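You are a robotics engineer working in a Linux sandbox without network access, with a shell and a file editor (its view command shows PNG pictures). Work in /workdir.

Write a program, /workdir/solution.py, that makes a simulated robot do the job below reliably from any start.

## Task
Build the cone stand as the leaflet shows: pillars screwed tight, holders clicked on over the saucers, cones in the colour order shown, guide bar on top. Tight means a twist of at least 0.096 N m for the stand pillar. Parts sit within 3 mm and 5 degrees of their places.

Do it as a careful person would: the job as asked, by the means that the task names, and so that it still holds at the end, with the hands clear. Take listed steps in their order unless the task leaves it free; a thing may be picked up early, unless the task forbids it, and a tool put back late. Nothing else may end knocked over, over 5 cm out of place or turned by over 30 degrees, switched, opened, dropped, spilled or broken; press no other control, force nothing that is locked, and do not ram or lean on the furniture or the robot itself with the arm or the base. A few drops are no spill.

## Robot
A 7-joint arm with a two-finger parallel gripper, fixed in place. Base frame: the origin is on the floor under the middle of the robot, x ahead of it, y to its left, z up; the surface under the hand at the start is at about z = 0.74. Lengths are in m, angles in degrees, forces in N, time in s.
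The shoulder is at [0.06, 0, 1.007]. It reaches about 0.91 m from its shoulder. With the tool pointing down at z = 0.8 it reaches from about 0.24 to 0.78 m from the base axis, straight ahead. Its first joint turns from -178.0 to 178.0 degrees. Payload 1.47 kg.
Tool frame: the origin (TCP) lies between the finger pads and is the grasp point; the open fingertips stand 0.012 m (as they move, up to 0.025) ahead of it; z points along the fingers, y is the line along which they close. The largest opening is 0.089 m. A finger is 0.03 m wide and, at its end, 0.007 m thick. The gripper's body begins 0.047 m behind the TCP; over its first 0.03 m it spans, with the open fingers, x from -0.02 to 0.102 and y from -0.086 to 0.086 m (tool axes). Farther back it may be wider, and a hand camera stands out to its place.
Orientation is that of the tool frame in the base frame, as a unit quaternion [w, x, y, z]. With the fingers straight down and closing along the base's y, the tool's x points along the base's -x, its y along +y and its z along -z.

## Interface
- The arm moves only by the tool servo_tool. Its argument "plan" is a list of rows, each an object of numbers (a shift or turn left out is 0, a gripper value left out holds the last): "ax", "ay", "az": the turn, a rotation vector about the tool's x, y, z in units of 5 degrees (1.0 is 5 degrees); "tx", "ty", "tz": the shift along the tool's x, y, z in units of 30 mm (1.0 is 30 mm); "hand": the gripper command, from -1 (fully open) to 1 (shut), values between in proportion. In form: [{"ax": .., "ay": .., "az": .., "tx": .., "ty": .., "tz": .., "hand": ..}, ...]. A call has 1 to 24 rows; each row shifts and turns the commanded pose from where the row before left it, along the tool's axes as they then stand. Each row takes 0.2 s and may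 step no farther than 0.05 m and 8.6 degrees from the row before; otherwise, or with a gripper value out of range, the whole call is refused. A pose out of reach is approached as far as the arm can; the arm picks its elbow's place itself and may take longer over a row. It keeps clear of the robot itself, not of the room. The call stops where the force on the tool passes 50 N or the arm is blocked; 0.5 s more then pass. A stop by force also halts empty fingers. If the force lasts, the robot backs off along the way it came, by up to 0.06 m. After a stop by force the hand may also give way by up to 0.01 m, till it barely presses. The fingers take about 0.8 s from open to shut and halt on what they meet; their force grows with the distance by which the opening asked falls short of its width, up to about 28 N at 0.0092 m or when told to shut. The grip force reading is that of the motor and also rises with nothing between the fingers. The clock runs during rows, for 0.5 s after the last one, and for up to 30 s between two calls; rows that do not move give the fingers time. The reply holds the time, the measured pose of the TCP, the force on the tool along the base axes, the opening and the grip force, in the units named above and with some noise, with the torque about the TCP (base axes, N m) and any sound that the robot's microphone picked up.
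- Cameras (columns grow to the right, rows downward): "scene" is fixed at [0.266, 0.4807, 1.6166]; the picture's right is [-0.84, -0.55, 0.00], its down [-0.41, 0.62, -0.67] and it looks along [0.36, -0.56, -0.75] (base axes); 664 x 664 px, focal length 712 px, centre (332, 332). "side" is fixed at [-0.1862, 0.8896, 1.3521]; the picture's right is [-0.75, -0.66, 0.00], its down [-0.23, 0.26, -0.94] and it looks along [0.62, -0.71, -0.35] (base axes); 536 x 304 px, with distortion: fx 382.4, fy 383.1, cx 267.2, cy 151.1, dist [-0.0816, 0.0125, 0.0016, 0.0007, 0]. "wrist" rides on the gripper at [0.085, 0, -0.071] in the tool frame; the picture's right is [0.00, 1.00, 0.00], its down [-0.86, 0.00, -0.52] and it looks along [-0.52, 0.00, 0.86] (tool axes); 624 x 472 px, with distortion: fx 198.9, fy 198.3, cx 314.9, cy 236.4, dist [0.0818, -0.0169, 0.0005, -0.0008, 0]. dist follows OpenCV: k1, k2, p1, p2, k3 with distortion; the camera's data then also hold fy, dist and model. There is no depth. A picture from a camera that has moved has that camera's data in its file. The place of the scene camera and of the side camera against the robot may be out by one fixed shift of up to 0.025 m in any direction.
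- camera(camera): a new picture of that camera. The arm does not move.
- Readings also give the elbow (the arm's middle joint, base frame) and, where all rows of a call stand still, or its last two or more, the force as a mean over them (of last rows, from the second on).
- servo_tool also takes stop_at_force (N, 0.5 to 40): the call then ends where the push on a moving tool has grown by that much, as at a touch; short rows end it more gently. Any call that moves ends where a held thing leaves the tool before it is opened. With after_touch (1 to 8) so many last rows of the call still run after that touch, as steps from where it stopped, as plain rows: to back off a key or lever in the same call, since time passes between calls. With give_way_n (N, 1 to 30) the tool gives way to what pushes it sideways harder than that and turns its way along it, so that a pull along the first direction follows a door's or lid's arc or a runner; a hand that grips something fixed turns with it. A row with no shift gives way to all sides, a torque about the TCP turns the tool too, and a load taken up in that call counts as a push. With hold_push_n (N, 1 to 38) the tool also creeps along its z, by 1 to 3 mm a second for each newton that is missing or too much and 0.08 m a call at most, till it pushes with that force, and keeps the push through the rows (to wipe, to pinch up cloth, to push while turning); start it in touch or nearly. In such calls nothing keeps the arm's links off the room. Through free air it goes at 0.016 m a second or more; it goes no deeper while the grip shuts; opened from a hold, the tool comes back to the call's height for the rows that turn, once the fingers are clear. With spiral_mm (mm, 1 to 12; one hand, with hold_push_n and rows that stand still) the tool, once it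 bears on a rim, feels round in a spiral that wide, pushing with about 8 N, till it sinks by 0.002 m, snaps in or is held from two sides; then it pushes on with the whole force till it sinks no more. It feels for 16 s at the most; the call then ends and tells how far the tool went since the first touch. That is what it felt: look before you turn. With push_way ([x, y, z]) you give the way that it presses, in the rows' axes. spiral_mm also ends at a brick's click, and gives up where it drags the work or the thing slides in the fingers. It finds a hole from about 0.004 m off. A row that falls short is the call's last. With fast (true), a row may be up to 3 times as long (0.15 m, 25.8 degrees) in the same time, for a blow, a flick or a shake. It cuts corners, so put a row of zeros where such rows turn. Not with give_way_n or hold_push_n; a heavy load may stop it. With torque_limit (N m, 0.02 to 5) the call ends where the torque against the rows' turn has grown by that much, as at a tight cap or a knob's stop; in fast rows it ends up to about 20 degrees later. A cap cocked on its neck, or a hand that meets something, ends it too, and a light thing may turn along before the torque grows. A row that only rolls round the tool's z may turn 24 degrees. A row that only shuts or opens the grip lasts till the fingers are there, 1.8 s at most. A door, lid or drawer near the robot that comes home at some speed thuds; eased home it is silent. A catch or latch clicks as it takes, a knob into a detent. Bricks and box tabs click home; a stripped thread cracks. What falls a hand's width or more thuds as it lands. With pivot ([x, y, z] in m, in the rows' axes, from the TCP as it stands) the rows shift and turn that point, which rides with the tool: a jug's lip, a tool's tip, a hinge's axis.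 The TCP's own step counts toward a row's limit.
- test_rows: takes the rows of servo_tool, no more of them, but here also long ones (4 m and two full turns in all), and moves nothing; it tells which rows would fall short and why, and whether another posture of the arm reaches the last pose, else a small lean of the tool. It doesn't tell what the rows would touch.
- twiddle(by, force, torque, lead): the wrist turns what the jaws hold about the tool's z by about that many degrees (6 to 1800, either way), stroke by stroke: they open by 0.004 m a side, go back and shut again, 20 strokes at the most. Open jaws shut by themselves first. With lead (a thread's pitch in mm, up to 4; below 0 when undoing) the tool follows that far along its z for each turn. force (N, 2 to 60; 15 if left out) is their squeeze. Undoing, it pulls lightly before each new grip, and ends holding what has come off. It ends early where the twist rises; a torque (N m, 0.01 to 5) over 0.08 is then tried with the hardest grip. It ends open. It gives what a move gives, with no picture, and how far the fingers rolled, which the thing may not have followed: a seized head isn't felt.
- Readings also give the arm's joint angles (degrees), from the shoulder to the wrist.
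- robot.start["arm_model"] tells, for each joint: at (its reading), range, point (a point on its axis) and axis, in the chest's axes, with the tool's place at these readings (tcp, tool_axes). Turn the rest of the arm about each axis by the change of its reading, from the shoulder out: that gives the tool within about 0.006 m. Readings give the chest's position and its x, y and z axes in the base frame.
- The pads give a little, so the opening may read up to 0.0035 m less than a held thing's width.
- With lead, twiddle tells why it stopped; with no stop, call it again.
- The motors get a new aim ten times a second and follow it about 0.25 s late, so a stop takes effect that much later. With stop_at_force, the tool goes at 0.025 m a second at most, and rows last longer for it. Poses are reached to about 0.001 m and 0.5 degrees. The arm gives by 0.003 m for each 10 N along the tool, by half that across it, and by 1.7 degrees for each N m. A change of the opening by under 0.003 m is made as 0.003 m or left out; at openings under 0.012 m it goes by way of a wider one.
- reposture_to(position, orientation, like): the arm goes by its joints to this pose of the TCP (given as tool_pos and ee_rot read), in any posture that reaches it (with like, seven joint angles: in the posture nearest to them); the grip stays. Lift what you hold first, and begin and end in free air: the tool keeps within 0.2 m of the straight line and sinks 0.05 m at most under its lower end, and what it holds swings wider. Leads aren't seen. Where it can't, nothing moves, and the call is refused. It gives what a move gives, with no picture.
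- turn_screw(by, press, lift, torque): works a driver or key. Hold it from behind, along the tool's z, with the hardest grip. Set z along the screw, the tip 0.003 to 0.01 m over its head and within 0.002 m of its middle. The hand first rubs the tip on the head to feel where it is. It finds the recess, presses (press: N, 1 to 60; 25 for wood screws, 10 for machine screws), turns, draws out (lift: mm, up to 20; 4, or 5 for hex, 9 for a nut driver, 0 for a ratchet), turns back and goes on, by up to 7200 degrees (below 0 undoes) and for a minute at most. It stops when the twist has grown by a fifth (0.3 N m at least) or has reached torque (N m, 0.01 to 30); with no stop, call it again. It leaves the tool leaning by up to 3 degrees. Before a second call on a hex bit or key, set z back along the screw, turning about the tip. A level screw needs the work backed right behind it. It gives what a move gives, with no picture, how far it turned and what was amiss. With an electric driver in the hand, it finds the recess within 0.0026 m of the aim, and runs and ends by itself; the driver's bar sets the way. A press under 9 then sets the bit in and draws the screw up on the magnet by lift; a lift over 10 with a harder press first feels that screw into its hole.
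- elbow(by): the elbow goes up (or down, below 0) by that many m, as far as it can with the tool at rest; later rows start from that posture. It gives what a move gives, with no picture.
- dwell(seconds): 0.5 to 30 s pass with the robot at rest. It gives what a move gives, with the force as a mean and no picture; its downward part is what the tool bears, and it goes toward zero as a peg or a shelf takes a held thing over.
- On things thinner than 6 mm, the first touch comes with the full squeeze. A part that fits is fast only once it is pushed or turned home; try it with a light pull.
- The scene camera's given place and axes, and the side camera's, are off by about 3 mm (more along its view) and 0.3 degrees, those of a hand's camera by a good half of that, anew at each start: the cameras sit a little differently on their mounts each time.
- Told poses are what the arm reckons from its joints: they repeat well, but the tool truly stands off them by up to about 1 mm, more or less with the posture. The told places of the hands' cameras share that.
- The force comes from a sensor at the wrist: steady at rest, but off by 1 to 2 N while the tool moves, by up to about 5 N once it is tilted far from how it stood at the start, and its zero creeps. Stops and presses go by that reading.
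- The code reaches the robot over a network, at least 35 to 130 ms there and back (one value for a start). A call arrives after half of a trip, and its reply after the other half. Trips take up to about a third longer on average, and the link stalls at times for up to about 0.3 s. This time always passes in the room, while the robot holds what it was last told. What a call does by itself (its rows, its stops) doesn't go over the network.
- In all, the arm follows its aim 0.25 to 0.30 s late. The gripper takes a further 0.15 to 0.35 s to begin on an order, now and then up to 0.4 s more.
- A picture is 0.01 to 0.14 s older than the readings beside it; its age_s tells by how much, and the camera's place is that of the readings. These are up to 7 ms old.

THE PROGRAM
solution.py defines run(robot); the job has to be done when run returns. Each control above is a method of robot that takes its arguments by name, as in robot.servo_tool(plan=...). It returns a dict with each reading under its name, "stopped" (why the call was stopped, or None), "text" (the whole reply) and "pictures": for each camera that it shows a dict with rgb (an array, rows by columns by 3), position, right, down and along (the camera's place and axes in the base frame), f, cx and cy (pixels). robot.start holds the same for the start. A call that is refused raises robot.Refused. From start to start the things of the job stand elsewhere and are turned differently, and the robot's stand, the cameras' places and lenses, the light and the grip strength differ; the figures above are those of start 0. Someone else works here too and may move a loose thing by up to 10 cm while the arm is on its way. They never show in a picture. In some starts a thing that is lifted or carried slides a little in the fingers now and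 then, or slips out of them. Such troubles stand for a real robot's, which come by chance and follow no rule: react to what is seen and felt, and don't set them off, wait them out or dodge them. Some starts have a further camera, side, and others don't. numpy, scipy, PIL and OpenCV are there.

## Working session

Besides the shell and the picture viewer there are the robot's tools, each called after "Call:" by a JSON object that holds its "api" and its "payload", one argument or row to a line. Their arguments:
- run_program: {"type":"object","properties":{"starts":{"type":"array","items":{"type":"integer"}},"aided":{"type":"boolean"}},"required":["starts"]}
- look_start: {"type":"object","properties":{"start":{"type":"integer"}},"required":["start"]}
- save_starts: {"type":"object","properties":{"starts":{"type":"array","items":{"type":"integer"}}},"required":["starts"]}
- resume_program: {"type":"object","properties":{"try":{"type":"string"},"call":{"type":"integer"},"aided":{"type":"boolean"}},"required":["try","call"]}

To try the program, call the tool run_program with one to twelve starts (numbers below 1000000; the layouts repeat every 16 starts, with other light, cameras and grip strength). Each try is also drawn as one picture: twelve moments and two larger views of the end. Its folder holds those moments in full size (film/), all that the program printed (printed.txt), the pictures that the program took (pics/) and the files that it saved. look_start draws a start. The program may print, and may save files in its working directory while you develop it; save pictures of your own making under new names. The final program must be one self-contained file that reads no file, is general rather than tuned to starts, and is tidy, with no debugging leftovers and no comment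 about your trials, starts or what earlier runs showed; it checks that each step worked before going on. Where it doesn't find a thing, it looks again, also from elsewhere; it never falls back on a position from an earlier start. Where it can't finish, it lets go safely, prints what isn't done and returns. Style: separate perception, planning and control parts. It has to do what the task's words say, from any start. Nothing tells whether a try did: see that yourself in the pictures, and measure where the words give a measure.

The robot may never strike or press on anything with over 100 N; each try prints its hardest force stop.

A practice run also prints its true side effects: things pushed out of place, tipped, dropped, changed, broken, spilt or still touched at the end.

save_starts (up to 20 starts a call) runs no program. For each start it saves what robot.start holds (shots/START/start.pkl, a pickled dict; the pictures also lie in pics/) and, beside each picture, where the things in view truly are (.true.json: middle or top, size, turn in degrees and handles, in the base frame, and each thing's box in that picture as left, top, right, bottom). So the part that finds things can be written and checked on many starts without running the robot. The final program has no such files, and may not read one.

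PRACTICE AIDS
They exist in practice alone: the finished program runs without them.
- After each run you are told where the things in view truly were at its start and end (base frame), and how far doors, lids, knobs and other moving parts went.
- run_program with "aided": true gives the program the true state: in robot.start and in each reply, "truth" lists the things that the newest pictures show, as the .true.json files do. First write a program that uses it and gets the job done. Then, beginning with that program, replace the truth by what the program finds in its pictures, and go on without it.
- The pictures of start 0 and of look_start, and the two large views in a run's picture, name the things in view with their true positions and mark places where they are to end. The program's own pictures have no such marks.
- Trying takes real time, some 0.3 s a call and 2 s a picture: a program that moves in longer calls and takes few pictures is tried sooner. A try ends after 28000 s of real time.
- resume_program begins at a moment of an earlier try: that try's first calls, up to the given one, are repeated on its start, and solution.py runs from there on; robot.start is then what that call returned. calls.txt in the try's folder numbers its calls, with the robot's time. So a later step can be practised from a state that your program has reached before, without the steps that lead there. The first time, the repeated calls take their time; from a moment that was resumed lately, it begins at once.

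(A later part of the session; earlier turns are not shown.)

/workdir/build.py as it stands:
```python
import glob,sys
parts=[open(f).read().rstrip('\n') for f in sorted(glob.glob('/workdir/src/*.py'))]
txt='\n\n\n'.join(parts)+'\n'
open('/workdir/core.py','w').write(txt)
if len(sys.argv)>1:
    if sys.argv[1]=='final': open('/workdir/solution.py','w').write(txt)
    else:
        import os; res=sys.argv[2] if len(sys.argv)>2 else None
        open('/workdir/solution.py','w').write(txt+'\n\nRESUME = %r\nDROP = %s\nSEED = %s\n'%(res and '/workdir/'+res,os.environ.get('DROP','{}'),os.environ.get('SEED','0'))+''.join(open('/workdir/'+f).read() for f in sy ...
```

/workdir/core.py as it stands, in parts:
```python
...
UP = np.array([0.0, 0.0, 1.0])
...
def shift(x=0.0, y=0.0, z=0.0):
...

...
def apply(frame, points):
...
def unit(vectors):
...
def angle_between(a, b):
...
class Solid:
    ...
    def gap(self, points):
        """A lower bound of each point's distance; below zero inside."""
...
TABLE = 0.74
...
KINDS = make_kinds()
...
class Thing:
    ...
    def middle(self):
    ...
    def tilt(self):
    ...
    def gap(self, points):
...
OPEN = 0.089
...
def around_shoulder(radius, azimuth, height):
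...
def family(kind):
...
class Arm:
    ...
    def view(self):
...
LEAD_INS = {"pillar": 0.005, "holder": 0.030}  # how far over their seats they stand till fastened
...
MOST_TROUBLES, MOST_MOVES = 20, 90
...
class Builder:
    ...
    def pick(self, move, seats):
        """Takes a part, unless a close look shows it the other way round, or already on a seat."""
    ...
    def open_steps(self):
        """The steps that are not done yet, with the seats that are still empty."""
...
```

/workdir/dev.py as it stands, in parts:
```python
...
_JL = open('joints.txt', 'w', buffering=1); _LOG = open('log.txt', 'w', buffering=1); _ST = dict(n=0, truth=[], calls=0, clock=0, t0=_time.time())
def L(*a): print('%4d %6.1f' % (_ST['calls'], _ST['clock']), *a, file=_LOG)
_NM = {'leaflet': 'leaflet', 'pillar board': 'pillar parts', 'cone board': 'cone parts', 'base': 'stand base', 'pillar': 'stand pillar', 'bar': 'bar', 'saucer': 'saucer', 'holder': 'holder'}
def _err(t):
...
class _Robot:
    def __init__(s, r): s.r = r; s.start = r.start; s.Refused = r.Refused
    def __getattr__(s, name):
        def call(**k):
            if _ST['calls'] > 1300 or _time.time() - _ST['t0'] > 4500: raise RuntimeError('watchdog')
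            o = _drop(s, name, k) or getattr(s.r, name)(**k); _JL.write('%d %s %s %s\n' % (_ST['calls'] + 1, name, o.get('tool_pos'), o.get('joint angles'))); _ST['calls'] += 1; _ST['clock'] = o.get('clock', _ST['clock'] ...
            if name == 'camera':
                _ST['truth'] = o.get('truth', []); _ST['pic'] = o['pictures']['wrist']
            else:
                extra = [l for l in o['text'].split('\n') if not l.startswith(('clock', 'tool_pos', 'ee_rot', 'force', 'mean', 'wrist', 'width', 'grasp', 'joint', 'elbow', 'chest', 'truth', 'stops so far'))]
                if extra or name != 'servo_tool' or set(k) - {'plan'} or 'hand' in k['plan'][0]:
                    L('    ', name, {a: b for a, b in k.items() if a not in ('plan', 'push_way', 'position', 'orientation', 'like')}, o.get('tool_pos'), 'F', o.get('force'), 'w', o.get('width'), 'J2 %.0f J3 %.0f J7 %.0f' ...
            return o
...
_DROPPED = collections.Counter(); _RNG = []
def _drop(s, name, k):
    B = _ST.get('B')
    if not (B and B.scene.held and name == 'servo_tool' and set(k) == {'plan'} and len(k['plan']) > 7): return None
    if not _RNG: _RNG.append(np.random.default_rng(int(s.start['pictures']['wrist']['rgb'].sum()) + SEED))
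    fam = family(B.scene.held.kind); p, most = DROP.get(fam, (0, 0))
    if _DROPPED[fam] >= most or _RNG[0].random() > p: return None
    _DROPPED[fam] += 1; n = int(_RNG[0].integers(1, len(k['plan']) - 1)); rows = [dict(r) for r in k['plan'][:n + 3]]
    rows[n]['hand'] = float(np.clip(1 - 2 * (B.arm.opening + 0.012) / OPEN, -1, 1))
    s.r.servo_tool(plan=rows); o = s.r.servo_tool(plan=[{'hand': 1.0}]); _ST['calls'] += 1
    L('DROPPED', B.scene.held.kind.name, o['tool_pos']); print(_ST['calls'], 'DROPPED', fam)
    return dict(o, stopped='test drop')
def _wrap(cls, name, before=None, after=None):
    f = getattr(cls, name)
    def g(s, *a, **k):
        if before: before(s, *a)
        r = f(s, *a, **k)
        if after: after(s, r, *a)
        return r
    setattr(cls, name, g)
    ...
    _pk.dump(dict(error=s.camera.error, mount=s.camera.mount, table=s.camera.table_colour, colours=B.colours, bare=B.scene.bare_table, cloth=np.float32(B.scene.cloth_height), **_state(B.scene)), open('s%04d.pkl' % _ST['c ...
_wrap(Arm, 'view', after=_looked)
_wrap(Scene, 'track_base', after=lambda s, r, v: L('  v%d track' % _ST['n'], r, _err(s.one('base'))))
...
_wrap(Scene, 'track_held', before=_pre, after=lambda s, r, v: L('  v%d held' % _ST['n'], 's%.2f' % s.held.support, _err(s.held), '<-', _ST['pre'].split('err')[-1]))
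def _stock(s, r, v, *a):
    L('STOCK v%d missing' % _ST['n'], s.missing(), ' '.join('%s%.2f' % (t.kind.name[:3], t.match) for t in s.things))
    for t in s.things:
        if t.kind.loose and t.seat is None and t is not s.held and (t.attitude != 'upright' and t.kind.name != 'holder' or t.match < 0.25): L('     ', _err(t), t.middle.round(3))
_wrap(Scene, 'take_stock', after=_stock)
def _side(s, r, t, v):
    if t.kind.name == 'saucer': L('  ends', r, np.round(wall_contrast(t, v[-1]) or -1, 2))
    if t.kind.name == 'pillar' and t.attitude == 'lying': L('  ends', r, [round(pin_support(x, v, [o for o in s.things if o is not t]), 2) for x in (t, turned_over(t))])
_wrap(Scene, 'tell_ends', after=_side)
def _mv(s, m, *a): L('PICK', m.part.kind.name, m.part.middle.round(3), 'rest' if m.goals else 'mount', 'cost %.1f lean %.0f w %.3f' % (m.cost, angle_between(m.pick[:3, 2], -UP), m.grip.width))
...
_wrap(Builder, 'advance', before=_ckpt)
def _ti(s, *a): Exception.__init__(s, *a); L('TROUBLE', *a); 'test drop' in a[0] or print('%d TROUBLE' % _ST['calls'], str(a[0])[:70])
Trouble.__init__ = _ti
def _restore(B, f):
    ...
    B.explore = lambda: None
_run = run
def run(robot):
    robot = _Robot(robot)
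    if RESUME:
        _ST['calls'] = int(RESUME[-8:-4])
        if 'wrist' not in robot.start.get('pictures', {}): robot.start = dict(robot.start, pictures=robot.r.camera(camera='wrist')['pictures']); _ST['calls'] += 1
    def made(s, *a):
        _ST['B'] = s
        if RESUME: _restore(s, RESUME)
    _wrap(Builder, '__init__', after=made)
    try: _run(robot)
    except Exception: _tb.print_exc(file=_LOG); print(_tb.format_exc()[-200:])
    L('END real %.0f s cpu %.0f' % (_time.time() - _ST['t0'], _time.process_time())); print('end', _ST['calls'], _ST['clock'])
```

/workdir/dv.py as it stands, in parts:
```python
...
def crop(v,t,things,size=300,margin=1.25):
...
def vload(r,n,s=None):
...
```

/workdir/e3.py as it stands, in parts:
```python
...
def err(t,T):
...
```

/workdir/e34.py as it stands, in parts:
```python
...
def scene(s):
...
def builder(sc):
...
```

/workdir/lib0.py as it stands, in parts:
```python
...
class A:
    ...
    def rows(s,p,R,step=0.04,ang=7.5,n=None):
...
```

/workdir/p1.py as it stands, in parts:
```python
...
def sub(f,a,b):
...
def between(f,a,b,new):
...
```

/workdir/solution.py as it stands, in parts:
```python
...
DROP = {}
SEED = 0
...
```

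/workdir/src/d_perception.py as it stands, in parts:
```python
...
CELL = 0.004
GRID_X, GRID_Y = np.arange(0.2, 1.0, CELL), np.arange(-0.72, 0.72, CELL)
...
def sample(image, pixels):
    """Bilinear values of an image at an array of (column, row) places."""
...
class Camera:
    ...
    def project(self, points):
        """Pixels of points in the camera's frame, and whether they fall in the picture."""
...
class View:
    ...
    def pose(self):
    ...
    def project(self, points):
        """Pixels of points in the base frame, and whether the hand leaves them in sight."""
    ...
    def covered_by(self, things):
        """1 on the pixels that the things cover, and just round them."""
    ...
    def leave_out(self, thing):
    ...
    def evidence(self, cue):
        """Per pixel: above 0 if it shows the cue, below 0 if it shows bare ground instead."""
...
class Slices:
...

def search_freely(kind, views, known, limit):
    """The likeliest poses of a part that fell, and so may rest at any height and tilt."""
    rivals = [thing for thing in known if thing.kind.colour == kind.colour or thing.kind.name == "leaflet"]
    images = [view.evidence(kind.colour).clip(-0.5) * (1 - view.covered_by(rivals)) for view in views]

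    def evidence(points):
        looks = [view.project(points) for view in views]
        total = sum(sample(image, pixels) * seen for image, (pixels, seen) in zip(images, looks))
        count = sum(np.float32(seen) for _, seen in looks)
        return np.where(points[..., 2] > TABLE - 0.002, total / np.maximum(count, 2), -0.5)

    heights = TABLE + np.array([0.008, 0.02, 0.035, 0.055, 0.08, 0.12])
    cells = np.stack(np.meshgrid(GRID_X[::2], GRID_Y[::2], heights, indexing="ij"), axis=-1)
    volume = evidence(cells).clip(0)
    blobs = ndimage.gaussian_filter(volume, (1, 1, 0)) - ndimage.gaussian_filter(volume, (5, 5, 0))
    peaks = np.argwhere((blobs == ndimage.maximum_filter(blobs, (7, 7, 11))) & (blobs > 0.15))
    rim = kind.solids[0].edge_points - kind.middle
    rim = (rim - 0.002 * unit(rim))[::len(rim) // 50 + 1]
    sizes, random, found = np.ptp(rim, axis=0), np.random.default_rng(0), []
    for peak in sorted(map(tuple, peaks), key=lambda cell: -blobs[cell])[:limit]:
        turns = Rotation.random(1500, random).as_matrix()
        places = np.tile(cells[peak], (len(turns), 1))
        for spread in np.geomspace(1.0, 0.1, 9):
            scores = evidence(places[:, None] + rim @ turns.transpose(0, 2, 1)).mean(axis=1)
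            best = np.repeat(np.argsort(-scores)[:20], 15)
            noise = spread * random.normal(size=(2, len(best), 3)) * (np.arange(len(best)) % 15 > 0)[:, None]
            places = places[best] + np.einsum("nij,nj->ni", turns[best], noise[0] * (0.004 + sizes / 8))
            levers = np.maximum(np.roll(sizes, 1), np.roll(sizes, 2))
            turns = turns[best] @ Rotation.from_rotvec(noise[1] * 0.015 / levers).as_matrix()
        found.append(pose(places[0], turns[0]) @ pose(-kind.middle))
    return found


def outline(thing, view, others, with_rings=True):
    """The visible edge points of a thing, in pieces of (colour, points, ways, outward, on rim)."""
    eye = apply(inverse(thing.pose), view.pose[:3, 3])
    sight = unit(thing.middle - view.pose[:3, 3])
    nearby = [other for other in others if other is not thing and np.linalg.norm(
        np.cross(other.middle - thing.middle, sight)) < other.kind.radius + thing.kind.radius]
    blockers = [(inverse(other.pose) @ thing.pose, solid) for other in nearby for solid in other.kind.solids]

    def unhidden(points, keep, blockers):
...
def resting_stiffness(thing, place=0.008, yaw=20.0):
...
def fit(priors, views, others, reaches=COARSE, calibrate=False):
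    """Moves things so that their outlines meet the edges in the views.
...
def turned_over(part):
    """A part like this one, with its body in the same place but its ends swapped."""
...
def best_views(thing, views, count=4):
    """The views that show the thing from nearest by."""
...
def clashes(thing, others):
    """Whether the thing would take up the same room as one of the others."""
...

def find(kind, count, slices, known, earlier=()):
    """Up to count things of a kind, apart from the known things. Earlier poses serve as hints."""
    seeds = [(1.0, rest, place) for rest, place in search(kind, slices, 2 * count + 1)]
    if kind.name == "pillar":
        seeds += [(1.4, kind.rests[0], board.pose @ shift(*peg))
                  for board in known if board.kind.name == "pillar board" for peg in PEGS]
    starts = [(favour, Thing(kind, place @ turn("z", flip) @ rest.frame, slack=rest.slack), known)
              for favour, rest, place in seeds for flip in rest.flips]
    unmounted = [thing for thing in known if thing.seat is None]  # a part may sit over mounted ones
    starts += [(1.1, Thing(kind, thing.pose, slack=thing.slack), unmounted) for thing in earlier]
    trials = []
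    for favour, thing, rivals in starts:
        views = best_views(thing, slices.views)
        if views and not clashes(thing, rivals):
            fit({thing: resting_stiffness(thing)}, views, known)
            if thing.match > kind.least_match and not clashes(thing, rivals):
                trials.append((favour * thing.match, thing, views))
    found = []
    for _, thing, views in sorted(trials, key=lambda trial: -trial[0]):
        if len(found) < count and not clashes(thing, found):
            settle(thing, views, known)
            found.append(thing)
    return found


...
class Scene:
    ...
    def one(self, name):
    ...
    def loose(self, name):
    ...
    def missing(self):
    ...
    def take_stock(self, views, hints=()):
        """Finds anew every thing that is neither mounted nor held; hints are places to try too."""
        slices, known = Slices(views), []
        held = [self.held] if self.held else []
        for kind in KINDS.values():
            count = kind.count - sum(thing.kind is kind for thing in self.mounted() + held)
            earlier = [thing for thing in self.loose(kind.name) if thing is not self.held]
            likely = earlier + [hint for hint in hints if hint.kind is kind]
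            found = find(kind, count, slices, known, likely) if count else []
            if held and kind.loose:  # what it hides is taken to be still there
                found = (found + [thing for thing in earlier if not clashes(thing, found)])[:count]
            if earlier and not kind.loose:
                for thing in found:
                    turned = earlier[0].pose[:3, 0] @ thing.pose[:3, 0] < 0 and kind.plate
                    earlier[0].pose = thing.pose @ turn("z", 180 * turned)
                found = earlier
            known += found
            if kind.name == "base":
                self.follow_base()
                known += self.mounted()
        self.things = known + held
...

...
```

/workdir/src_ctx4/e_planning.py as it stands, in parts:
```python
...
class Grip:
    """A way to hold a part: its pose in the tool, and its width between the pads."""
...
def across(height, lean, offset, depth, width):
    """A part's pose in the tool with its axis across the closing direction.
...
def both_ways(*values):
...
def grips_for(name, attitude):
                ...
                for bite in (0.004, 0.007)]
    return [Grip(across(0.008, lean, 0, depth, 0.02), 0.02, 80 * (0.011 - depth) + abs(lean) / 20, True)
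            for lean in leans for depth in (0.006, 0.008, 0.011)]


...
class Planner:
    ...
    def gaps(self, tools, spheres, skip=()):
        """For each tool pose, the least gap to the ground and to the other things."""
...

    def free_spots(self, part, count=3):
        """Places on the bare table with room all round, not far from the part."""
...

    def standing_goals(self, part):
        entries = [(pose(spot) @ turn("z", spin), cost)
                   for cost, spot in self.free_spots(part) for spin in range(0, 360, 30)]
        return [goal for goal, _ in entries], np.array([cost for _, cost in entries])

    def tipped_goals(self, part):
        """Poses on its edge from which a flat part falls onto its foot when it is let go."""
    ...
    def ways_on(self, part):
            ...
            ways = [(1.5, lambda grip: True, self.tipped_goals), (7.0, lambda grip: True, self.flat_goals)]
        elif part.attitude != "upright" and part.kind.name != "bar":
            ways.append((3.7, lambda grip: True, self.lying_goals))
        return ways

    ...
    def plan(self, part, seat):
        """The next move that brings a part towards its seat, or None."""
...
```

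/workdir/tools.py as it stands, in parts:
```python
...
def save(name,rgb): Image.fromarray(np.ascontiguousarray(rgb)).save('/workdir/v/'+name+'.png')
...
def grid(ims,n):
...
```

```bash
cd /workdir; cat > p2.py <<'E'
from p1 import *
D='d_perception.py'; P='e_planning.py'
sub(D,'''    rivals = [thing for thing in known if thing.kind.colour == kind.colour or thing.kind.name == "leaflet"]
    images = [view.evidence(kind.colour).clip(-0.5) * (1 - view.covered_by(rivals)) for view in views]
''','''    cue = kind.rests[-1].cue or kind.colour
    alike = ("white", "grey", "plain") if cue == "pale" else (cue,)
    rivals = [thing for thing in known if thing.kind.colour in alike or thing.kind.name == "leaflet"]
    images = [view.evidence(cue).clip(-0.5) * (1 - view.covered_by(rivals)) for view in views]
''')
sub(D,'''        found.append(pose(places[0], turns[0]) @ pose(-kind.middle))
    return found
''','''        part = Thing(kind, pose(places[0], turns[0]) @ pose(-kind.middle), slack=(0.004, 8.0))
        found += [end for end in (part, turned_over(part)) if kind.colour != "black" or end.tilt <= 90]
    return found
''')
sub(D,'"""The likeliest poses of a part that fell, and so may rest at any height and tilt."""','"""The likeliest ways in which a part lies that may have fallen, at any height and tilt."""')
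sub(D,'def find(kind, count, slices, known, earlier=()):','def find(kind, count, slices, known, earlier, may_have_fallen):')
sub(D,'''    trials = []
    for favour, thing, rivals in starts:''','''    if may_have_fallen:
        starts += [(0.9, thing, unmounted) for thing in search_freely(kind, slices.views, known, count + 3)]
    trials = []
    for favour, thing, rivals in starts:''')
sub(D,'''            likely = earlier + [hint for hint in hints if hint.kind is kind]
            found = find(kind, count, slices, known, likely) if count else []
''','''            hinted = [hint for hint in hints if hint.kind is kind]
            found = find(kind, count, slices, known, earlier + hinted, bool(hinted)) if count else []
''')
sub(D,'"""Finds anew every thing that is neither mounted nor held; hints are places to try too."""','"""Finds anew every thing that is neither mounted nor held; hints are where one may have fallen."""')
sub(P,'''    return [Grip(across(0.008, lean, 0, depth, 0.02), 0.02, 80 * (0.011 - depth) + abs(lean) / 20, True)
            for lean in leans for depth in (0.006, 0.008, 0.011)]
''','''    return [Grip(across(0.008, lean, 0, depth, 0.02) @ shift(offset), 0.02,
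                 80 * (0.011 - depth) + abs(lean) / 20 + 25 * abs(offset), abs(offset) < 0.07)
            for lean in leans + both_ways(30, 40) for depth in (0.006, 0.008, 0.011)
            for offset in both_ways(0, 0.02, 0.04, 0.06, 0.09, 0.12, 0.135)]
''')
between(P,'    def free_spots(self, part, count=3):','    def standing_goals','''    def room_round(self, spots, part):
        """How far it is from each spot on the table to anything but bare table and that part."""
        bare = ndimage.binary_closing(self.scene.bare_table, iterations=2)
        cells = (spots[:, 1::-1] - (GRID_Y[0], GRID_X[0])) / CELL
        room = sample(np.float32(ndimage.distance_transform_edt(np.pad(bare, 1)) * CELL), cells + 1)
        columns = spots[:, None] * (1, 1, 0) + np.outer(TABLE + np.array([0.004, 0.015, 0.05]), UP)
        return np.min([room] + [thing.gap(columns).min(axis=1) for thing in self.scene.things
                                if thing is not part], axis=0)

    def free_spots(self, part, count=3):
        """Places on the bare table with room all round, not far from the part."""
        places = list(itertools.product(np.arange(0.3, 0.62, 0.04), range(-70, 71, 7)))
        spots = np.array([around_shoulder(*place, TABLE)[:3, 3] for place in places])
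        room = self.room_round(spots, part)
        costs = (8 * np.maximum(0.11 - room, 0) + 0.8 * np.linalg.norm(spots - part.middle, axis=1)
                 + 2 * np.abs(np.array(places)[:, 0] - 0.42))
        chosen = []
        for k in np.argsort(costs):
            apart = all(np.linalg.norm(spots[k] - other) > 0.1 for _, other in chosen)
            if len(chosen) < count and apart and room[k] > min(part.kind.radius, 0.06) + 0.012:
                chosen.append((costs[k], spots[k]))
        return chosen

    def with_room(self, part, entries):
        """Of entries of (pose, cost), those in which the whole part is over bare table, as two lists."""
        spots = np.array([apply(goal, part.kind.solids[0].edge_points) for goal, _ in entries])
        room = self.room_round(spots.reshape(-1, 3), part).reshape(len(entries), -1) if entries else []
        entries = [entry for entry, gaps in zip(entries, room) if gaps.min() > 0.008]
        return [goal for goal, _ in entries], np.array([cost for _, cost in entries])

''')
t=open('src/'+P).read(); a='''        return [goal for goal, _ in entries], np.array([cost for _, cost in entries])

'''
i=t.index('    def standing_goals'); t=t[:i]+t[i:].replace(a,'        return self.with_room(part, entries)\n\n'); open('src/'+P,'w').write(t)
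sub(P,'''        elif part.attitude != "upright" and part.kind.name != "bar":
''','''        elif part.kind.name == "bar":
            ways[1] = (3.0, lambda grip: True, self.flat_goals)
        elif part.attitude != "upright":
''')
E
python p2.py; cat > e38.py <<'E'
from e34 import *
import e3
def stock(run,s,ns,pics=None):
    vs=[];T={}
    for n in ns:
        v,sc,d=vload(run,n,s)
        if sc.held: v.leave_out(sc.held)
        vs.append(v)
        for t in d['truth']: T[(t['name'],)+tuple(np.round(np.array(t['centre'])/.004))]=t
    B=builder(sc); base=sc.one('base'); seats=B.open_steps()[0]; T=list(T.values())
    hints=[Thing(KINDS[name], base.pose @ seat @ shift(z=LEAD_INS.get(name, 0.0))) for name, seat in seats]
    t0=time.time(); sc.take_stock(vs,hints); print(run,s,ns,'%.0fs'%(time.time()-t0),'missing',sc.missing())
    for name in dict(seats):
        for t in sc.loose(name):
            if t is sc.held: continue
            e,b=e3.err(t,T); t0=time.time(); m=B.planner.plan(t,dict(seats[::-1])[name])
            print('   ',name,t.middle.round(3),'m%.2f'%t.match,e.round(1),'tilt %.0f/%s'%(t.tilt,b and b['tilt']),'plan',m and ('%.1f'%m.cost,m.resting_goals and m.resting_goals.__name__,'lean %.0f'%angle_between(m.pick[:3,2],-UP)),'%.0fs'%(time.time()-t0))
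            if pics is not None: pics+= [crop(v,t,sc.things,220,1.8 if t.kind.radius<.08 else 1.1) for v in best_views(t,vs)[:2]]
    return B,vs,T
if __name__=='__main__':
    ims=[]
    for a in sys.argv[1:]:
        r,s,n0,n1=map(int,a.split(',')); stock(r,s,range(n0,n1+1),ims)
    save('a',grid(ims,6))
E
python e38.py 26,10,27,32 26,10,51,56 26,5,108,113
```

```text
26 10 range(27, 33) 6s missing []
    saucer [0.491 0.309 0.755] m0.53 [0.1 0.  0.1] tilt 0/0 plan ('1.8', None, 'lean 7') 1s
    saucer [0.697 0.26  0.755] m0.43 [-0.1  0.1 -0.1] tilt 0/0 plan ('1.8', None, 'lean 7') 1s
    saucer [0.532 0.145 0.762] m0.54 [-0.  -0.5 -0.2] tilt 0/180 plan ('2.8', None, 'lean 7') 1s
26 10 range(51, 57) 6s missing ['saucer']
    saucer [0.548 0.221 0.746] m0.25 [-0.7  0.5 -0. ] tilt 0/180 plan ('1.2', None, 'lean 0') 0s
26 5 range(108, 114) 4s missing []
    bar [ 0.627 -0.403  0.753] m0.49 [ 0.6 -0.8  0.1] tilt 0/0 plan ('1.5', None, 'lean 0') 0s
```

```bash
cd /workdir; cat > e39.py <<'E'
from e38 import *
r,s,n0,n1=map(int,sys.argv[1].split(',')); name=sys.argv[2]
B,vs,T=stock(r,s,range(n0,n1+1)); sc=B.scene
print('base',e3.err(sc.one('base'),T)[0].round(1),sc.one('base').match)
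print([(t['centre'],t['tilt']) for t in T if e3.NM.get(name,'overlocker') in t['name']])
known=[t for t in sc.things if t.kind.name!=name or t.seat is not None]; ims=[]
for t in search_freely(KINDS[name],vs,known,6):
    a='%s tilt %.0f clash %s'%(t.middle.round(3),t.tilt,clashes(t,known)); bv=best_views(t,vs)
    if bv: fit({t:resting_stiffness(t)},bv,known); ims+=[crop(v,t,known,200,1.8 if t.kind.radius<.08 else 1.1) for v in bv[:2]]
    print(a,'->',t.middle.round(3),'tilt %.0f m%.2f'%(t.tilt,t.match),clashes(t,known))
save('a',grid(ims,6))
E
python e39.py 26,10,51,56 saucer
```

```text
26 10 range(51, 57) 7s missing ['saucer']
    saucer [0.548 0.221 0.746] m0.25 [-0.7  0.5 -0. ] tilt 0/180 plan ('1.2', None, 'lean 0') 1s
base [-0.8 -0.3 -0.1] 0.0
[([0.549, 0.22, 0.746], 180), ([0.528, 0.163, 0.757], 157), ([0.497, 0.097, 0.762], 0)]
[0.533 0.169 0.769] tilt 80 clash False -> [0.531 0.168 0.773] tilt 80 m0.07 False
[0.548 0.22  0.75 ] tilt 14 clash False -> [0.548 0.22  0.746] tilt 1 m0.25 False
[0.171 0.016 0.761] tilt 46 clash False -> [0.172 0.016 0.761] tilt 48 m0.05 False
[ 0.172 -0.005  0.763] tilt 53 clash False -> [ 0.172 -0.006  0.763] tilt 50 m0.04 False
[0.247 0.005 0.844] tilt 48 clash False -> [0.248 0.004 0.844] tilt 48 m0.05 False
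[0.229 0.1   0.839] tilt 62 clash False -> [0.232 0.096 0.838] tilt 55 m0.12 False
```

View /workdir/v/a.png

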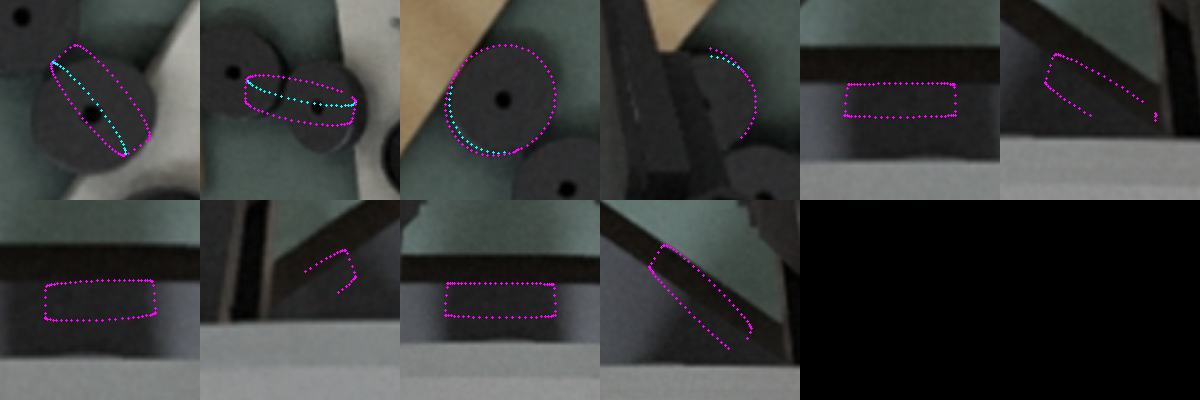

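```bash
cd /workdir; cat > p2.py <<'E'
from p1 import *
D='d_perception.py'; P='e_planning.py'
between(D,'    rim = kind.solids[0].edge_points - kind.middle','        part = Thing(kind, pose(places[0]','''    body, random, found = kind.solids[0], np.random.default_rng(0), []
    some = random.permutation(len(body.edge_points))[:40]
    rim, outward = body.edge_points[some] - kind.middle, unit(sum(body.edge_faces))[some]
    probes = np.vstack([rim - 0.003 * outward, rim + 0.006 * outward])
    weights, sizes = np.repeat([1.0, -0.6], len(rim)), np.ptp(body.corners, axis=0)
    levers = np.maximum(np.roll(sizes, 1), np.roll(sizes, 2))
    for peak in sorted(map(tuple, peaks), key=lambda cell: -blobs[cell])[:limit]:
        turns = Rotation.random(1000, random).as_matrix()
        places = cells[peak] + 0.005 * random.normal(size=(len(turns), 3))
        for spread in np.geomspace(1.0, 0.1, 10):
            points = places[:, None] + probes @ turns.transpose(0, 2, 1)
            sunk = np.maximum(TABLE - points[:, :len(rim), 2].min(axis=1), 0)
            best = np.repeat(np.argsort(500 * sunk - evidence(points) @ weights)[:20], 15)
            steps, swings = spread * random.normal(size=(2, len(best), 3))
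            steps[::15] = swings[::15] = 0
            places = places[best] + np.einsum("nij,nj->ni", turns[best], steps * (0.004 + sizes / 8))
            turns = turns[best] @ Rotation.from_rotvec(swings * 0.015 / levers).as_matrix()
''')
sub(D,'''        count = sum(np.float32(seen) for _, seen in looks)
        return np.where(points[..., 2] > TABLE - 0.002, total / np.maximum(count, 2), -0.5)
''','''        return total / np.maximum(sum(np.float32(seen) for _, seen in looks), 2)
''')
sub(D,'known, count + 3)]','known, count + 4)]')
E
python p2.py; python e39.py 26,10,51,56 saucer;python e38.py 26,10,27,32 26,5,108,113; python e39.py 26,5,108,113 bar
```

```text
26 10 range(51, 57) 7s missing []
    saucer [0.548 0.221 0.746] m0.25 [-0.7  0.5 -0. ] tilt 0/180 plan ('1.2', None, 'lean 0') 0s
    saucer [0.238 0.09  0.837] m0.24 [-259.4   -7.5   75.2] tilt 56/0 plan None 0s
base [-0.8 -0.3 -0.1] 0.0
[([0.549, 0.22, 0.746], 180), ([0.528, 0.163, 0.757], 157), ([0.497, 0.097, 0.762], 0)]
[0.528 0.161 0.757] tilt 9 clash False -> [0.528 0.161 0.753] tilt 8 m0.21 True
[0.549 0.22  0.749] tilt 7 clash False -> [0.548 0.221 0.746] tilt 0 m0.25 False
[0.164 0.025 0.752] tilt 17 clash False -> [0.165 0.023 0.751] tilt 17 m0.07 False
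[0.164 0.023 0.756] tilt 24 clash False -> [0.166 0.023 0.755] tilt 24 m0.07 False
[0.275 0.003 0.877] tilt 47 clash False -> [0.279 0.003 0.876] tilt 40 m0.11 False
[0.234 0.088 0.838] tilt 60 clash False -> [0.238 0.09  0.837] tilt 56 m0.24 False
26 10 range(27, 33) 9s missing []
    saucer [0.491 0.309 0.755] m0.53 [0.1 0.  0.1] tilt 0/0 plan ('1.8', None, 'lean 7') 1s
    saucer [0.532 0.145 0.762] m0.54 [-0.  -0.5 -0.2] tilt 0/180 plan ('2.8', None, 'lean 7') 1s
    saucer [0.697 0.26  0.755] m0.43 [-0.1  0.1 -0.1] tilt 0/0 plan ('1.8', None, 'lean 7') 1s
26 5 range(108, 114) 5s missing []
    bar [ 0.627 -0.403  0.753] m0.49 [ 0.6 -0.8  0.1] tilt 0/0 plan ('1.5', None, 'lean 0') 0s
26 5 range(108, 114) 6s missing []
    bar [ 0.627 -0.403  0.753] m0.49 [ 0.6 -0.8  0.1] tilt 0/0 plan ('1.5', None, 'lean 0') 0s
base [ 0.7 -0.2 -0.1] 0.0
[([0.626, -0.402, 0.753], 0)]
[ 0.628 -0.405  0.75 ] tilt 42 clash False -> [ 0.627 -0.404  0.748] tilt 30 m0.31 False
[ 0.629 -0.404  0.751] tilt 40 clash False -> [ 0.628 -0.403  0.753] tilt 13 m0.38 False
[ 0.63  -0.404  0.752] tilt 33 clash False -> [ 0.628 -0.403  0.754] tilt 8 m0.46 False
[0.185 0.045 0.763] tilt 49 clash False -> [0.185 0.044 0.762] tilt 51 m0.12 False
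[ 0.639 -0.403  0.753] tilt 2 clash False -> [ 0.635 -0.402  0.754] tilt 1 m0.38 False
[0.223 0.121 0.843] tilt 70 clash False -> [0.228 0.117 0.844] tilt 72 m0.52 False
```

```bash
cd /workdir; python - <<'E'
from e34 import *
ims=[]
for s in (0,3,5,7,10,13):
    sc=scene(s); b=sc.bare_table; xs=GRID_X[b.any(axis=1)]; ys=GRID_Y[b.any(axis=0)]
    print(s,xs.min().round(3),xs.max().round(3),ys.min().round(3),ys.max().round(3),[GRID_X[b[:,j].argmax()].round(3) for j in (40,100,180,260,320)])
    ims.append(np.uint8(b*200+30)[::-1,::-1])
save('a',grid(ims,3))
E
```

```text
0 0.2 0.98 -0.72 0.592 [np.float64(0.2), np.float64(0.2), np.float64(0.2), np.float64(0.216), np.float64(0.2)]
3 0.2 0.98 -0.672 0.692 [np.float64(0.2), np.float64(0.2), np.float64(0.2), np.float64(0.2), np.float64(0.2)]
5 0.2 0.98 -0.72 0.592 [np.float64(0.2), np.float64(0.2), np.float64(0.2), np.float64(0.204), np.float64(0.2)]
7 0.2 0.98 -0.672 0.692 [np.float64(0.2), np.float64(0.2), np.float64(0.2), np.float64(0.2), np.float64(0.2)]
10 0.2 0.98 -0.624 0.716 [np.float64(0.2), np.float64(0.216), np.float64(0.2), np.float64(0.2), np.float64(0.2)]
13 0.2 0.98 -0.72 0.592 [np.float64(0.2), np.float64(0.2), np.float64(0.2), np.float64(0.204), np.float64(0.2)]
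```

View /workdir/v/a.png

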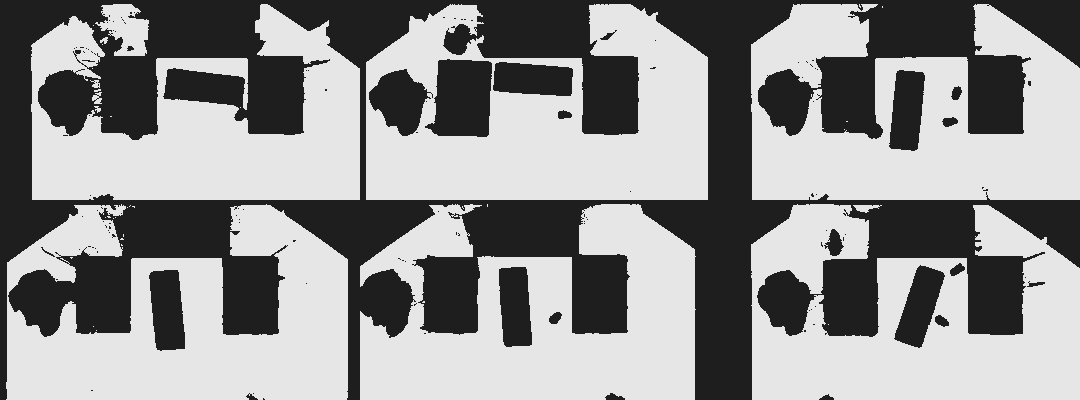

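```bash
cd /workdir; cat > p2.py <<'E'
from p1 import *
D='d_perception.py'; P='e_planning.py'
between(D,'def search_freely','def outline(','''def room_under(points, things):
    """For each set of points, the least gap to the table and to the things."""
    gaps = [thing.gap(points) for thing in things
            if np.linalg.norm(points - thing.middle, axis=-1).min() < thing.kind.radius + 0.02]
    return np.min(gaps + [points[..., 2] - TABLE], axis=0).min(axis=-1)


def tumble(kind, place, evidence, known):
    """The resting pose near a place in which a part's body best fills the evidence, at any tilt."""
    body, random = kind.solids[0], np.random.default_rng(0)
    some = random.permutation(len(body.edge_points))[:40]
    rim, outward = body.edge_points[some] - kind.middle, unit(sum(body.edge_faces))[some]
    probes = np.vstack([rim - 0.003 * outward, rim + 0.006 * outward])
    weights, sizes = np.repeat([1.0, -0.6], len(rim)), np.ptp(body.corners, axis=0)
    levers = np.maximum(np.roll(sizes, 1), np.roll(sizes, 2))
    turns = Rotation.random(1000, random).as_matrix()
    places = place + 0.005 * random.normal(size=(len(turns), 3))
    for spread in np.geomspace(1.0, 0.1, 10):
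        points = places[:, None] + probes @ turns.transpose(0, 2, 1)
        gaps = room_under(points[:, :len(rim)], known) - 0.003
        costs = np.maximum(-1500 * gaps, 200 * gaps) - evidence(points) @ weights
        best = np.repeat(np.argsort(costs)[:20], 15)
        steps, swings = spread * random.normal(size=(2, len(best), 3))
        steps[::15] = swings[::15] = 0
        places = places[best] + np.einsum("nij,nj->ni", turns[best], steps * (0.004 + sizes / 8))
        turns = turns[best] @ Rotation.from_rotvec(swings * 0.015 / levers).as_matrix()
    return Thing(kind, pose(places[0], turns[0]) @ pose(-kind.middle), slack=(0.002, 6.0))


def search_fallen(kind, views, known, limit):
    """The likeliest ways in which a part lies that may have come to rest on other things."""
    cue = kind.rests[-1].cue or kind.colour
    alike = ("white", "grey", "plain") if cue == "pale" else (cue,)
    rivals = [thing for thing in known if thing.kind.colour in alike or thing.kind.name == "leaflet"]
    images = [view.evidence(cue).clip(-0.5) * (1 - view.covered_by(rivals)) for view in views]

    def evidence(points):
        looks = [view.project(points) for view in views]
        total = sum(sample(image, pixels) * seen for image, (pixels, seen) in zip(images, looks))
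        return total / np.maximum(sum(np.float32(seen) for _, seen in looks), 2)

    heights = TABLE + np.array([0.008, 0.02, 0.035, 0.055, 0.08, 0.12])
    cells = np.stack(np.meshgrid(GRID_X[::2], GRID_Y[::2], heights, indexing="ij"), axis=-1)
    volume = evidence(cells).clip(0) * (room_under(cells[..., None, :], known) < 0.04)
    blobs = ndimage.gaussian_filter(volume, (1, 1, 0)) - ndimage.gaussian_filter(volume, (5, 5, 0))
    peaks = np.argwhere((blobs == ndimage.maximum_filter(blobs, (7, 7, 11))) & (blobs > 0.15))
    parts = [tumble(kind, cells[peak], evidence, known)
             for peak in sorted(map(tuple, peaks), key=lambda cell: -blobs[cell])[:limit]]
    return [end for part in parts for end in (part, turned_over(part))
            if part.middle[0] > GRID_X[0] + 0.02 and (kind.colour != "black" or end.tilt <= 90)
            and room_under(apply(part.pose, kind.solids[0].edge_points), known) < 0.025]


''')
sub(D,'search_freely(kind, slices','search_fallen(kind, slices')
E
python p2.py; sed -i 's/search_freely/search_fallen/' e39.py; python e39.py 26,10,51,56 saucer;python e38.py 26,10,27,32; python e39.py 26,5,108,113 bar
```

```text
26 10 range(51, 57) 8s missing []
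    saucer [0.527 0.162 0.756] m0.30 [-0.6 -0.8 -0.6] tilt 22/157 plan ('2.3', None, 'lean 22') 1s
    saucer [0.548 0.221 0.746] m0.25 [-0.7  0.5 -0. ] tilt 0/180 plan ('1.3', None, 'lean 0') 0s
base [-0.8 -0.3 -0.1] 0.0
[([0.549, 0.22, 0.746], 180), ([0.528, 0.163, 0.757], 157), ([0.497, 0.097, 0.762], 0)]
[0.528 0.163 0.761] tilt 35 clash False -> [0.527 0.162 0.758] tilt 25 m0.29 False
[0.549 0.219 0.75 ] tilt 6 clash False -> [0.548 0.22  0.747] tilt 1 m0.24 False
[ 0.997 -0.147  0.752] tilt 12 clash False -> [ 0.996 -0.147  0.752] tilt 14 m0.02 False
26 10 range(27, 33) 9s missing []
    saucer [0.491 0.309 0.755] m0.53 [0.1 0.  0.1] tilt 0/0 plan ('1.8', None, 'lean 7') 1s
    saucer [0.532 0.145 0.762] m0.54 [-0.  -0.5 -0.2] tilt 0/180 plan ('2.8', None, 'lean 7') 1s
    saucer [0.697 0.26  0.755] m0.43 [-0.1  0.1 -0.1] tilt 0/0 plan ('1.8', None, 'lean 7') 1s
26 5 range(108, 114) 7s missing []
    bar [ 0.627 -0.403  0.753] m0.49 [ 0.6 -0.8  0.1] tilt 0/0 plan ('1.5', None, 'lean 0') 0s
base [ 0.7 -0.2 -0.1] 0.0
[([0.626, -0.402, 0.753], 0)]
[ 0.629 -0.402  0.755] tilt 10 clash False -> [ 0.627 -0.402  0.754] tilt 1 m0.49 False
[ 0.628 -0.403  0.755] tilt 6 clash False -> [ 0.627 -0.402  0.754] tilt 0 m0.49 False
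[ 0.629 -0.402  0.756] tilt 2 clash False -> [ 0.627 -0.402  0.754] tilt 2 m0.47 False
[ 0.629 -0.402  0.755] tilt 4 clash False -> [ 0.627 -0.402  0.754] tilt 0 m0.48 False
[ 0.549 -0.035  0.876] tilt 59 clash False -> [ 0.551 -0.03   0.876] tilt 60 m0.05 False
```

```bash
cd /workdir; python - <<'E'
t=open('dev.py').read()
i=t.index('def _drop(s, name, k):'); j=t.index('def _wrap(cls')
t=t[:i]+'''def _drop(s, name, k):
    B = _ST.get('B')
    if not _RNG: _RNG.append(np.random.default_rng(int(s.start['pictures']['wrist']['rgb'].sum()) + SEED))
    if not (B and B.scene.held and _ST.get('fuse') and name == 'servo_tool' and 'tx' in k['plan'][0]): return None
    n = _ST['fuse'] - 1; _ST['fuse'] = max(_ST['fuse'] - len(k['plan']), 0)
    if _ST['fuse']: return None
    fam = family(B.scene.held.kind); _DROPPED[fam] += 1; rows = [dict(r) for r in k['plan'][:n + 3]]
    rows[n]['hand'] = float(np.clip(1 - 2 * (B.arm.opening + 0.012) / OPEN, -1, 1))
    s.r.servo_tool(**dict(k, plan=rows)); o = s.r.servo_tool(plan=[{'hand': 1.0}]); _ST['calls'] += 1
    L('DROPPED', B.scene.held.kind.name, o['tool_pos'])
    return dict(o, stopped='test drop')
def _arm_fuse(s, r, part, tool):
    p, most = DROP.get(family(part.kind), (0, 0)); _ST['fuse'] = 0
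    if _DROPPED[family(part.kind)] < most and _RNG[0].random() < p: _ST['fuse'] = int(_RNG[0].integers(2, 46))
'''+t[j:]
t=t.replace("_ST['truth'] = o.get('truth', []); ","_ST['truth'] = o.get('truth', []); _TR.append(_ST['truth']); ")
t=t.replace("def L(*a):","_TR = []\ndef L(*a):")
t=t.replace("_wrap(Arm, 'view', after=_looked)","_wrap(Arm, 'view', after=_looked); _wrap(Scene, 'grasp', after=_arm_fuse)")
i=t.index('def _stock('); j=t.index("_wrap(Scene, 'take_stock'")
t=t[:i]+'''def _stock(s, r, v, *a):
    L('STOCK v%d-%d missing' % (_ST['n'] - len(v) + 1, _ST['n']), s.missing(), 'base %.2f' % s.one('base').match if s.one('base') else '')
    T = {(x['name'], *np.round(np.array(x['centre']) / .01)): x for tr in _TR[-len(v):] for x in tr}; keep = _ST['truth']; _ST['truth'] = list(T.values())
    for t in s.things:
        if t.kind.loose and t.seat is None and t is not s.held and (a and any(h.kind is t.kind for h in a[0]) or t.match < 0.2): L('     ', _err(t), t.middle.round(3))
    for x in T.values():
        if any(n in x['name'] for n in ('saucer', 'cone holder', 'overlocker cone', 'stand pillar', 'guide bar')) and not s.held and min(np.linalg.norm(t.middle - x['centre']) for t in s.things if t.kind.loose) > .006: L('      MISSED', x['name'], x['centre'], x['tilt'])
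    _ST['truth'] = keep
'''+t[j:]
i=t.index('def _ti('); j=t.index('Trouble.__init__')
t=t[:i]+'''_TS = []
def _ti(s, *a):
    Exception.__init__(s, *a); L('TROUBLE', *a); _TS.append(a[0])
    if not ('test drop' in a[0] or DROP and 'slipped' in a[0]): print('%d T' % _ST['calls'], a[0].replace('a move was stopped: ', '')[:50])
    if len(_TS) > 3 and len(set(_TS[-4:])) == 1 and 'no part' in a[0]: raise RuntimeError('stuck')
'''+t[j:]
t=t.replace("print('end', _ST['calls'], _ST['clock'])","print('end', _ST['calls'], dict(_DROPPED))").replace("_ST['calls'] > 1300 or _time.time() - _ST['t0'] > 4500","_ST['calls'] > 1600 or _time.time() - _ST['t0'] > 5000")
t=t.replace("_run = run\n","_run = run\nif DROP: MOST_TROUBLES = 30\n")
open('dev.py','w').write(t)
E
(timeout 500 python e34.py 0 1 2 3 4 5 6 7 > a.log 2>&1 & timeout 500 python e34.py 8 9 10 11 12 13 14 15 > b.log 2>&1; wait); cut -c1-230 a.log b.log
```

```text
0 True 29s pil0.0^10 pil1.6^5 sau1.8^14 sau1.3^10 sau1.8^12 hol*4.2^4 hol0.8^10 hol*3.6^4 hol0.2^10 hol*5.0^3 hol0.8^10 con0.2^10 con0.7^10 con0.7^10 bar0.6^23
1 True 36s pil0.0^6 pil1.6^5 sau1.8^12 sau1.2^10 sau1.7^10 hol*3.6^4 hol0.8^10 hol*4.4^4 hol0.2^10 hol*4.4^3 hol0.8^10 con0.6^10 con0.7^10 con*3.4^5 con0.2^10 bar0.6^23
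2 True 56s pil0.0^5 pil1.0^5 sau1.8^10 sau1.1^10 sau1.8^10 hol*5.0^4 hol*3.4^3 hol0.8^10 hol*5.1^4 hol*3.4^3 hol0.2^10 hol*5.1^4 hol*3.4^3 hol0.6^10 con0.2^10 con0.6^10 con*5.8^4 con*3.3^4 con0.7^10 bar0.1^23
3 True 56s pil0.0^5 pil0.5^6 sau1.8^12 sau1.2^10 sau1.7^12 hol*3.6^3 hol0.8^10 hol*5.0^13 hol*3.4^3 hol0.2^10 hol*5.3^4 hol*3.5^3 hol0.8^10 con0.1^10 con0.6^10 con*6.5^3 con*3.1^4 con0.7^10 bar0.2^23
4 True 44s pil0.0^10 pil0.5^6 sau1.8^14 sau1.2^12 sau1.9^12 hol*3.9^3 hol0.8^10 hol*5.1^5 hol*3.4^3 hol0.2^10 hol*5.3^4 hol*3.4^3 hol0.8^10 con0.7^10 con1.1^10 con*3.4^7 con0.2^10 bar0.2^23
5 True 41s pil0.0^6 pil1.6^5 sau1.8^10 sau1.2^10 sau2.0^10 hol*3.6^4 hol0.6^10 hol*5.0^3 hol*3.5^3 hol0.2^10 hol*5.0^4 hol*3.4^3 hol0.8^10 con0.2^10 con0.6^16 con0.8^10 bar0.5^23
6 True 36s pil0.0^5 pil0.5^8 sau1.8^10 sau1.2^10 sau1.9^10 hol*3.9^4 hol0.7^10 hol*4.0^4 hol0.2^10 hol*5.2^4 hol*3.6^3 hol0.9^10 con0.8^10 con1.7^10 con*3.3^4 con0.2^10 bar0.1^23
7 True 33s pil0.0^6 pil0.5^5 sau1.8^10 sau1.1^10 sau1.8^10 hol*3.6^4 hol0.8^10 hol*3.6^5 hol0.2^10 hol*5.5^4 hol*3.4^3 hol0.6^10 con0.2^10 con1.4^10 con*4.6^6 con0.6^10 bar0.1^23
8 True 42s pil0.0^5 pil1.0^5 sau1.8^12 sau1.2^10 sau1.8^10 hol*5.0^4 hol*3.6^3 hol0.8^10 hol*6.3^3 hol*3.6^3 hol0.2^10 hol*6.7^3 hol*3.6^3 hol0.8^10 con0.7^10 con0.7^10 con*3.3^5 con0.2^10 bar0.2^23
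9 True 37s pil0.0^6 pil1.0^5 sau1.6^12 sau1.2^10 sau1.8^12 hol*3.6^3 hol0.8^10 hol*5.0^4 hol*3.4^3 hol0.2^10 hol*5.9^5 hol*3.4^3 hol0.8^10 con0.7^10 con0.7^10 con*3.5^7 con0.2^10 bar0.2^23
10 True 28s pil0.0^5 pil0.5^5 sau1.8^10 sau1.1^10 sau2.0^10 hol*3.8^3 hol0.8^10 hol*4.0^4 hol0.2^10 hol*5.1^4 hol*3.4^3 hol0.6^10 con0.2^10 con0.5^10 con1.5^10 bar0.1^23
11 True 35s pil0.0^6 pil0.5^8 sau1.8^14 sau1.3^10 sau1.8^12 hol*3.7^4 hol0.6^10 hol*3.6^4 hol0.2^10 hol*5.1^4 hol*3.4^3 hol0.8^10 con0.2^10 con0.7^10 con0.7^10 bar0.1^23
12 True 32s pil0.0^6 pil0.5^5 sau1.8^10 sau1.2^10 sau1.9^10 hol*3.8^4 hol0.7^10 hol*4.0^4 hol0.2^10 hol*4.2^4 hol0.9^10 con0.2^10 con0.8^10 con1.1^10 bar0.1^23
13 True 52s pil0.0^5 pil1.6^6 sau1.8^10 sau1.1^10 sau1.9^10 hol*3.6^3 hol0.8^10 hol*5.0^4 hol*3.5^3 hol0.2^10 hol*5.1^3 hol*3.5^3 hol0.7^10 con0.2^10 con0.5^10 con*5.8^4 con*3.1^4 con0.7^10 bar0.5^23
14 True 40s pil0.0^6 pil1.0^5 sau1.8^12 sau1.2^10 sau1.6^20 hol*4.2^4 hol0.6^10 hol*3.8^4 hol0.2^10 hol*5.3^11 hol0.8^10 con0.2^10 con0.6^10 con*6.6^5 con*3.4^4 con0.5^10 bar0.2^23
15 True 48s pil0.0^6 pil0.5^5 sau1.8^10 sau1.1^10 sau1.8^10 hol*4.0^4 hol0.8^10 hol*4.9^4 hol0.2^10 hol*4.1^3 hol0.6^10 con0.2^10 con1.4^10 con*5.7^4 con*3.3^6 con0.6^10 bar0.1^23
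```

```bash
cd /workdir; DROP="{'pillar':(0.25,1),'saucer':(0.4,2),'holder':(0.25,2),'cone':(0.4,2),'bar':(0.7,2)}" SEED=1 python build.py dev.py
```

```text
(no output)
```

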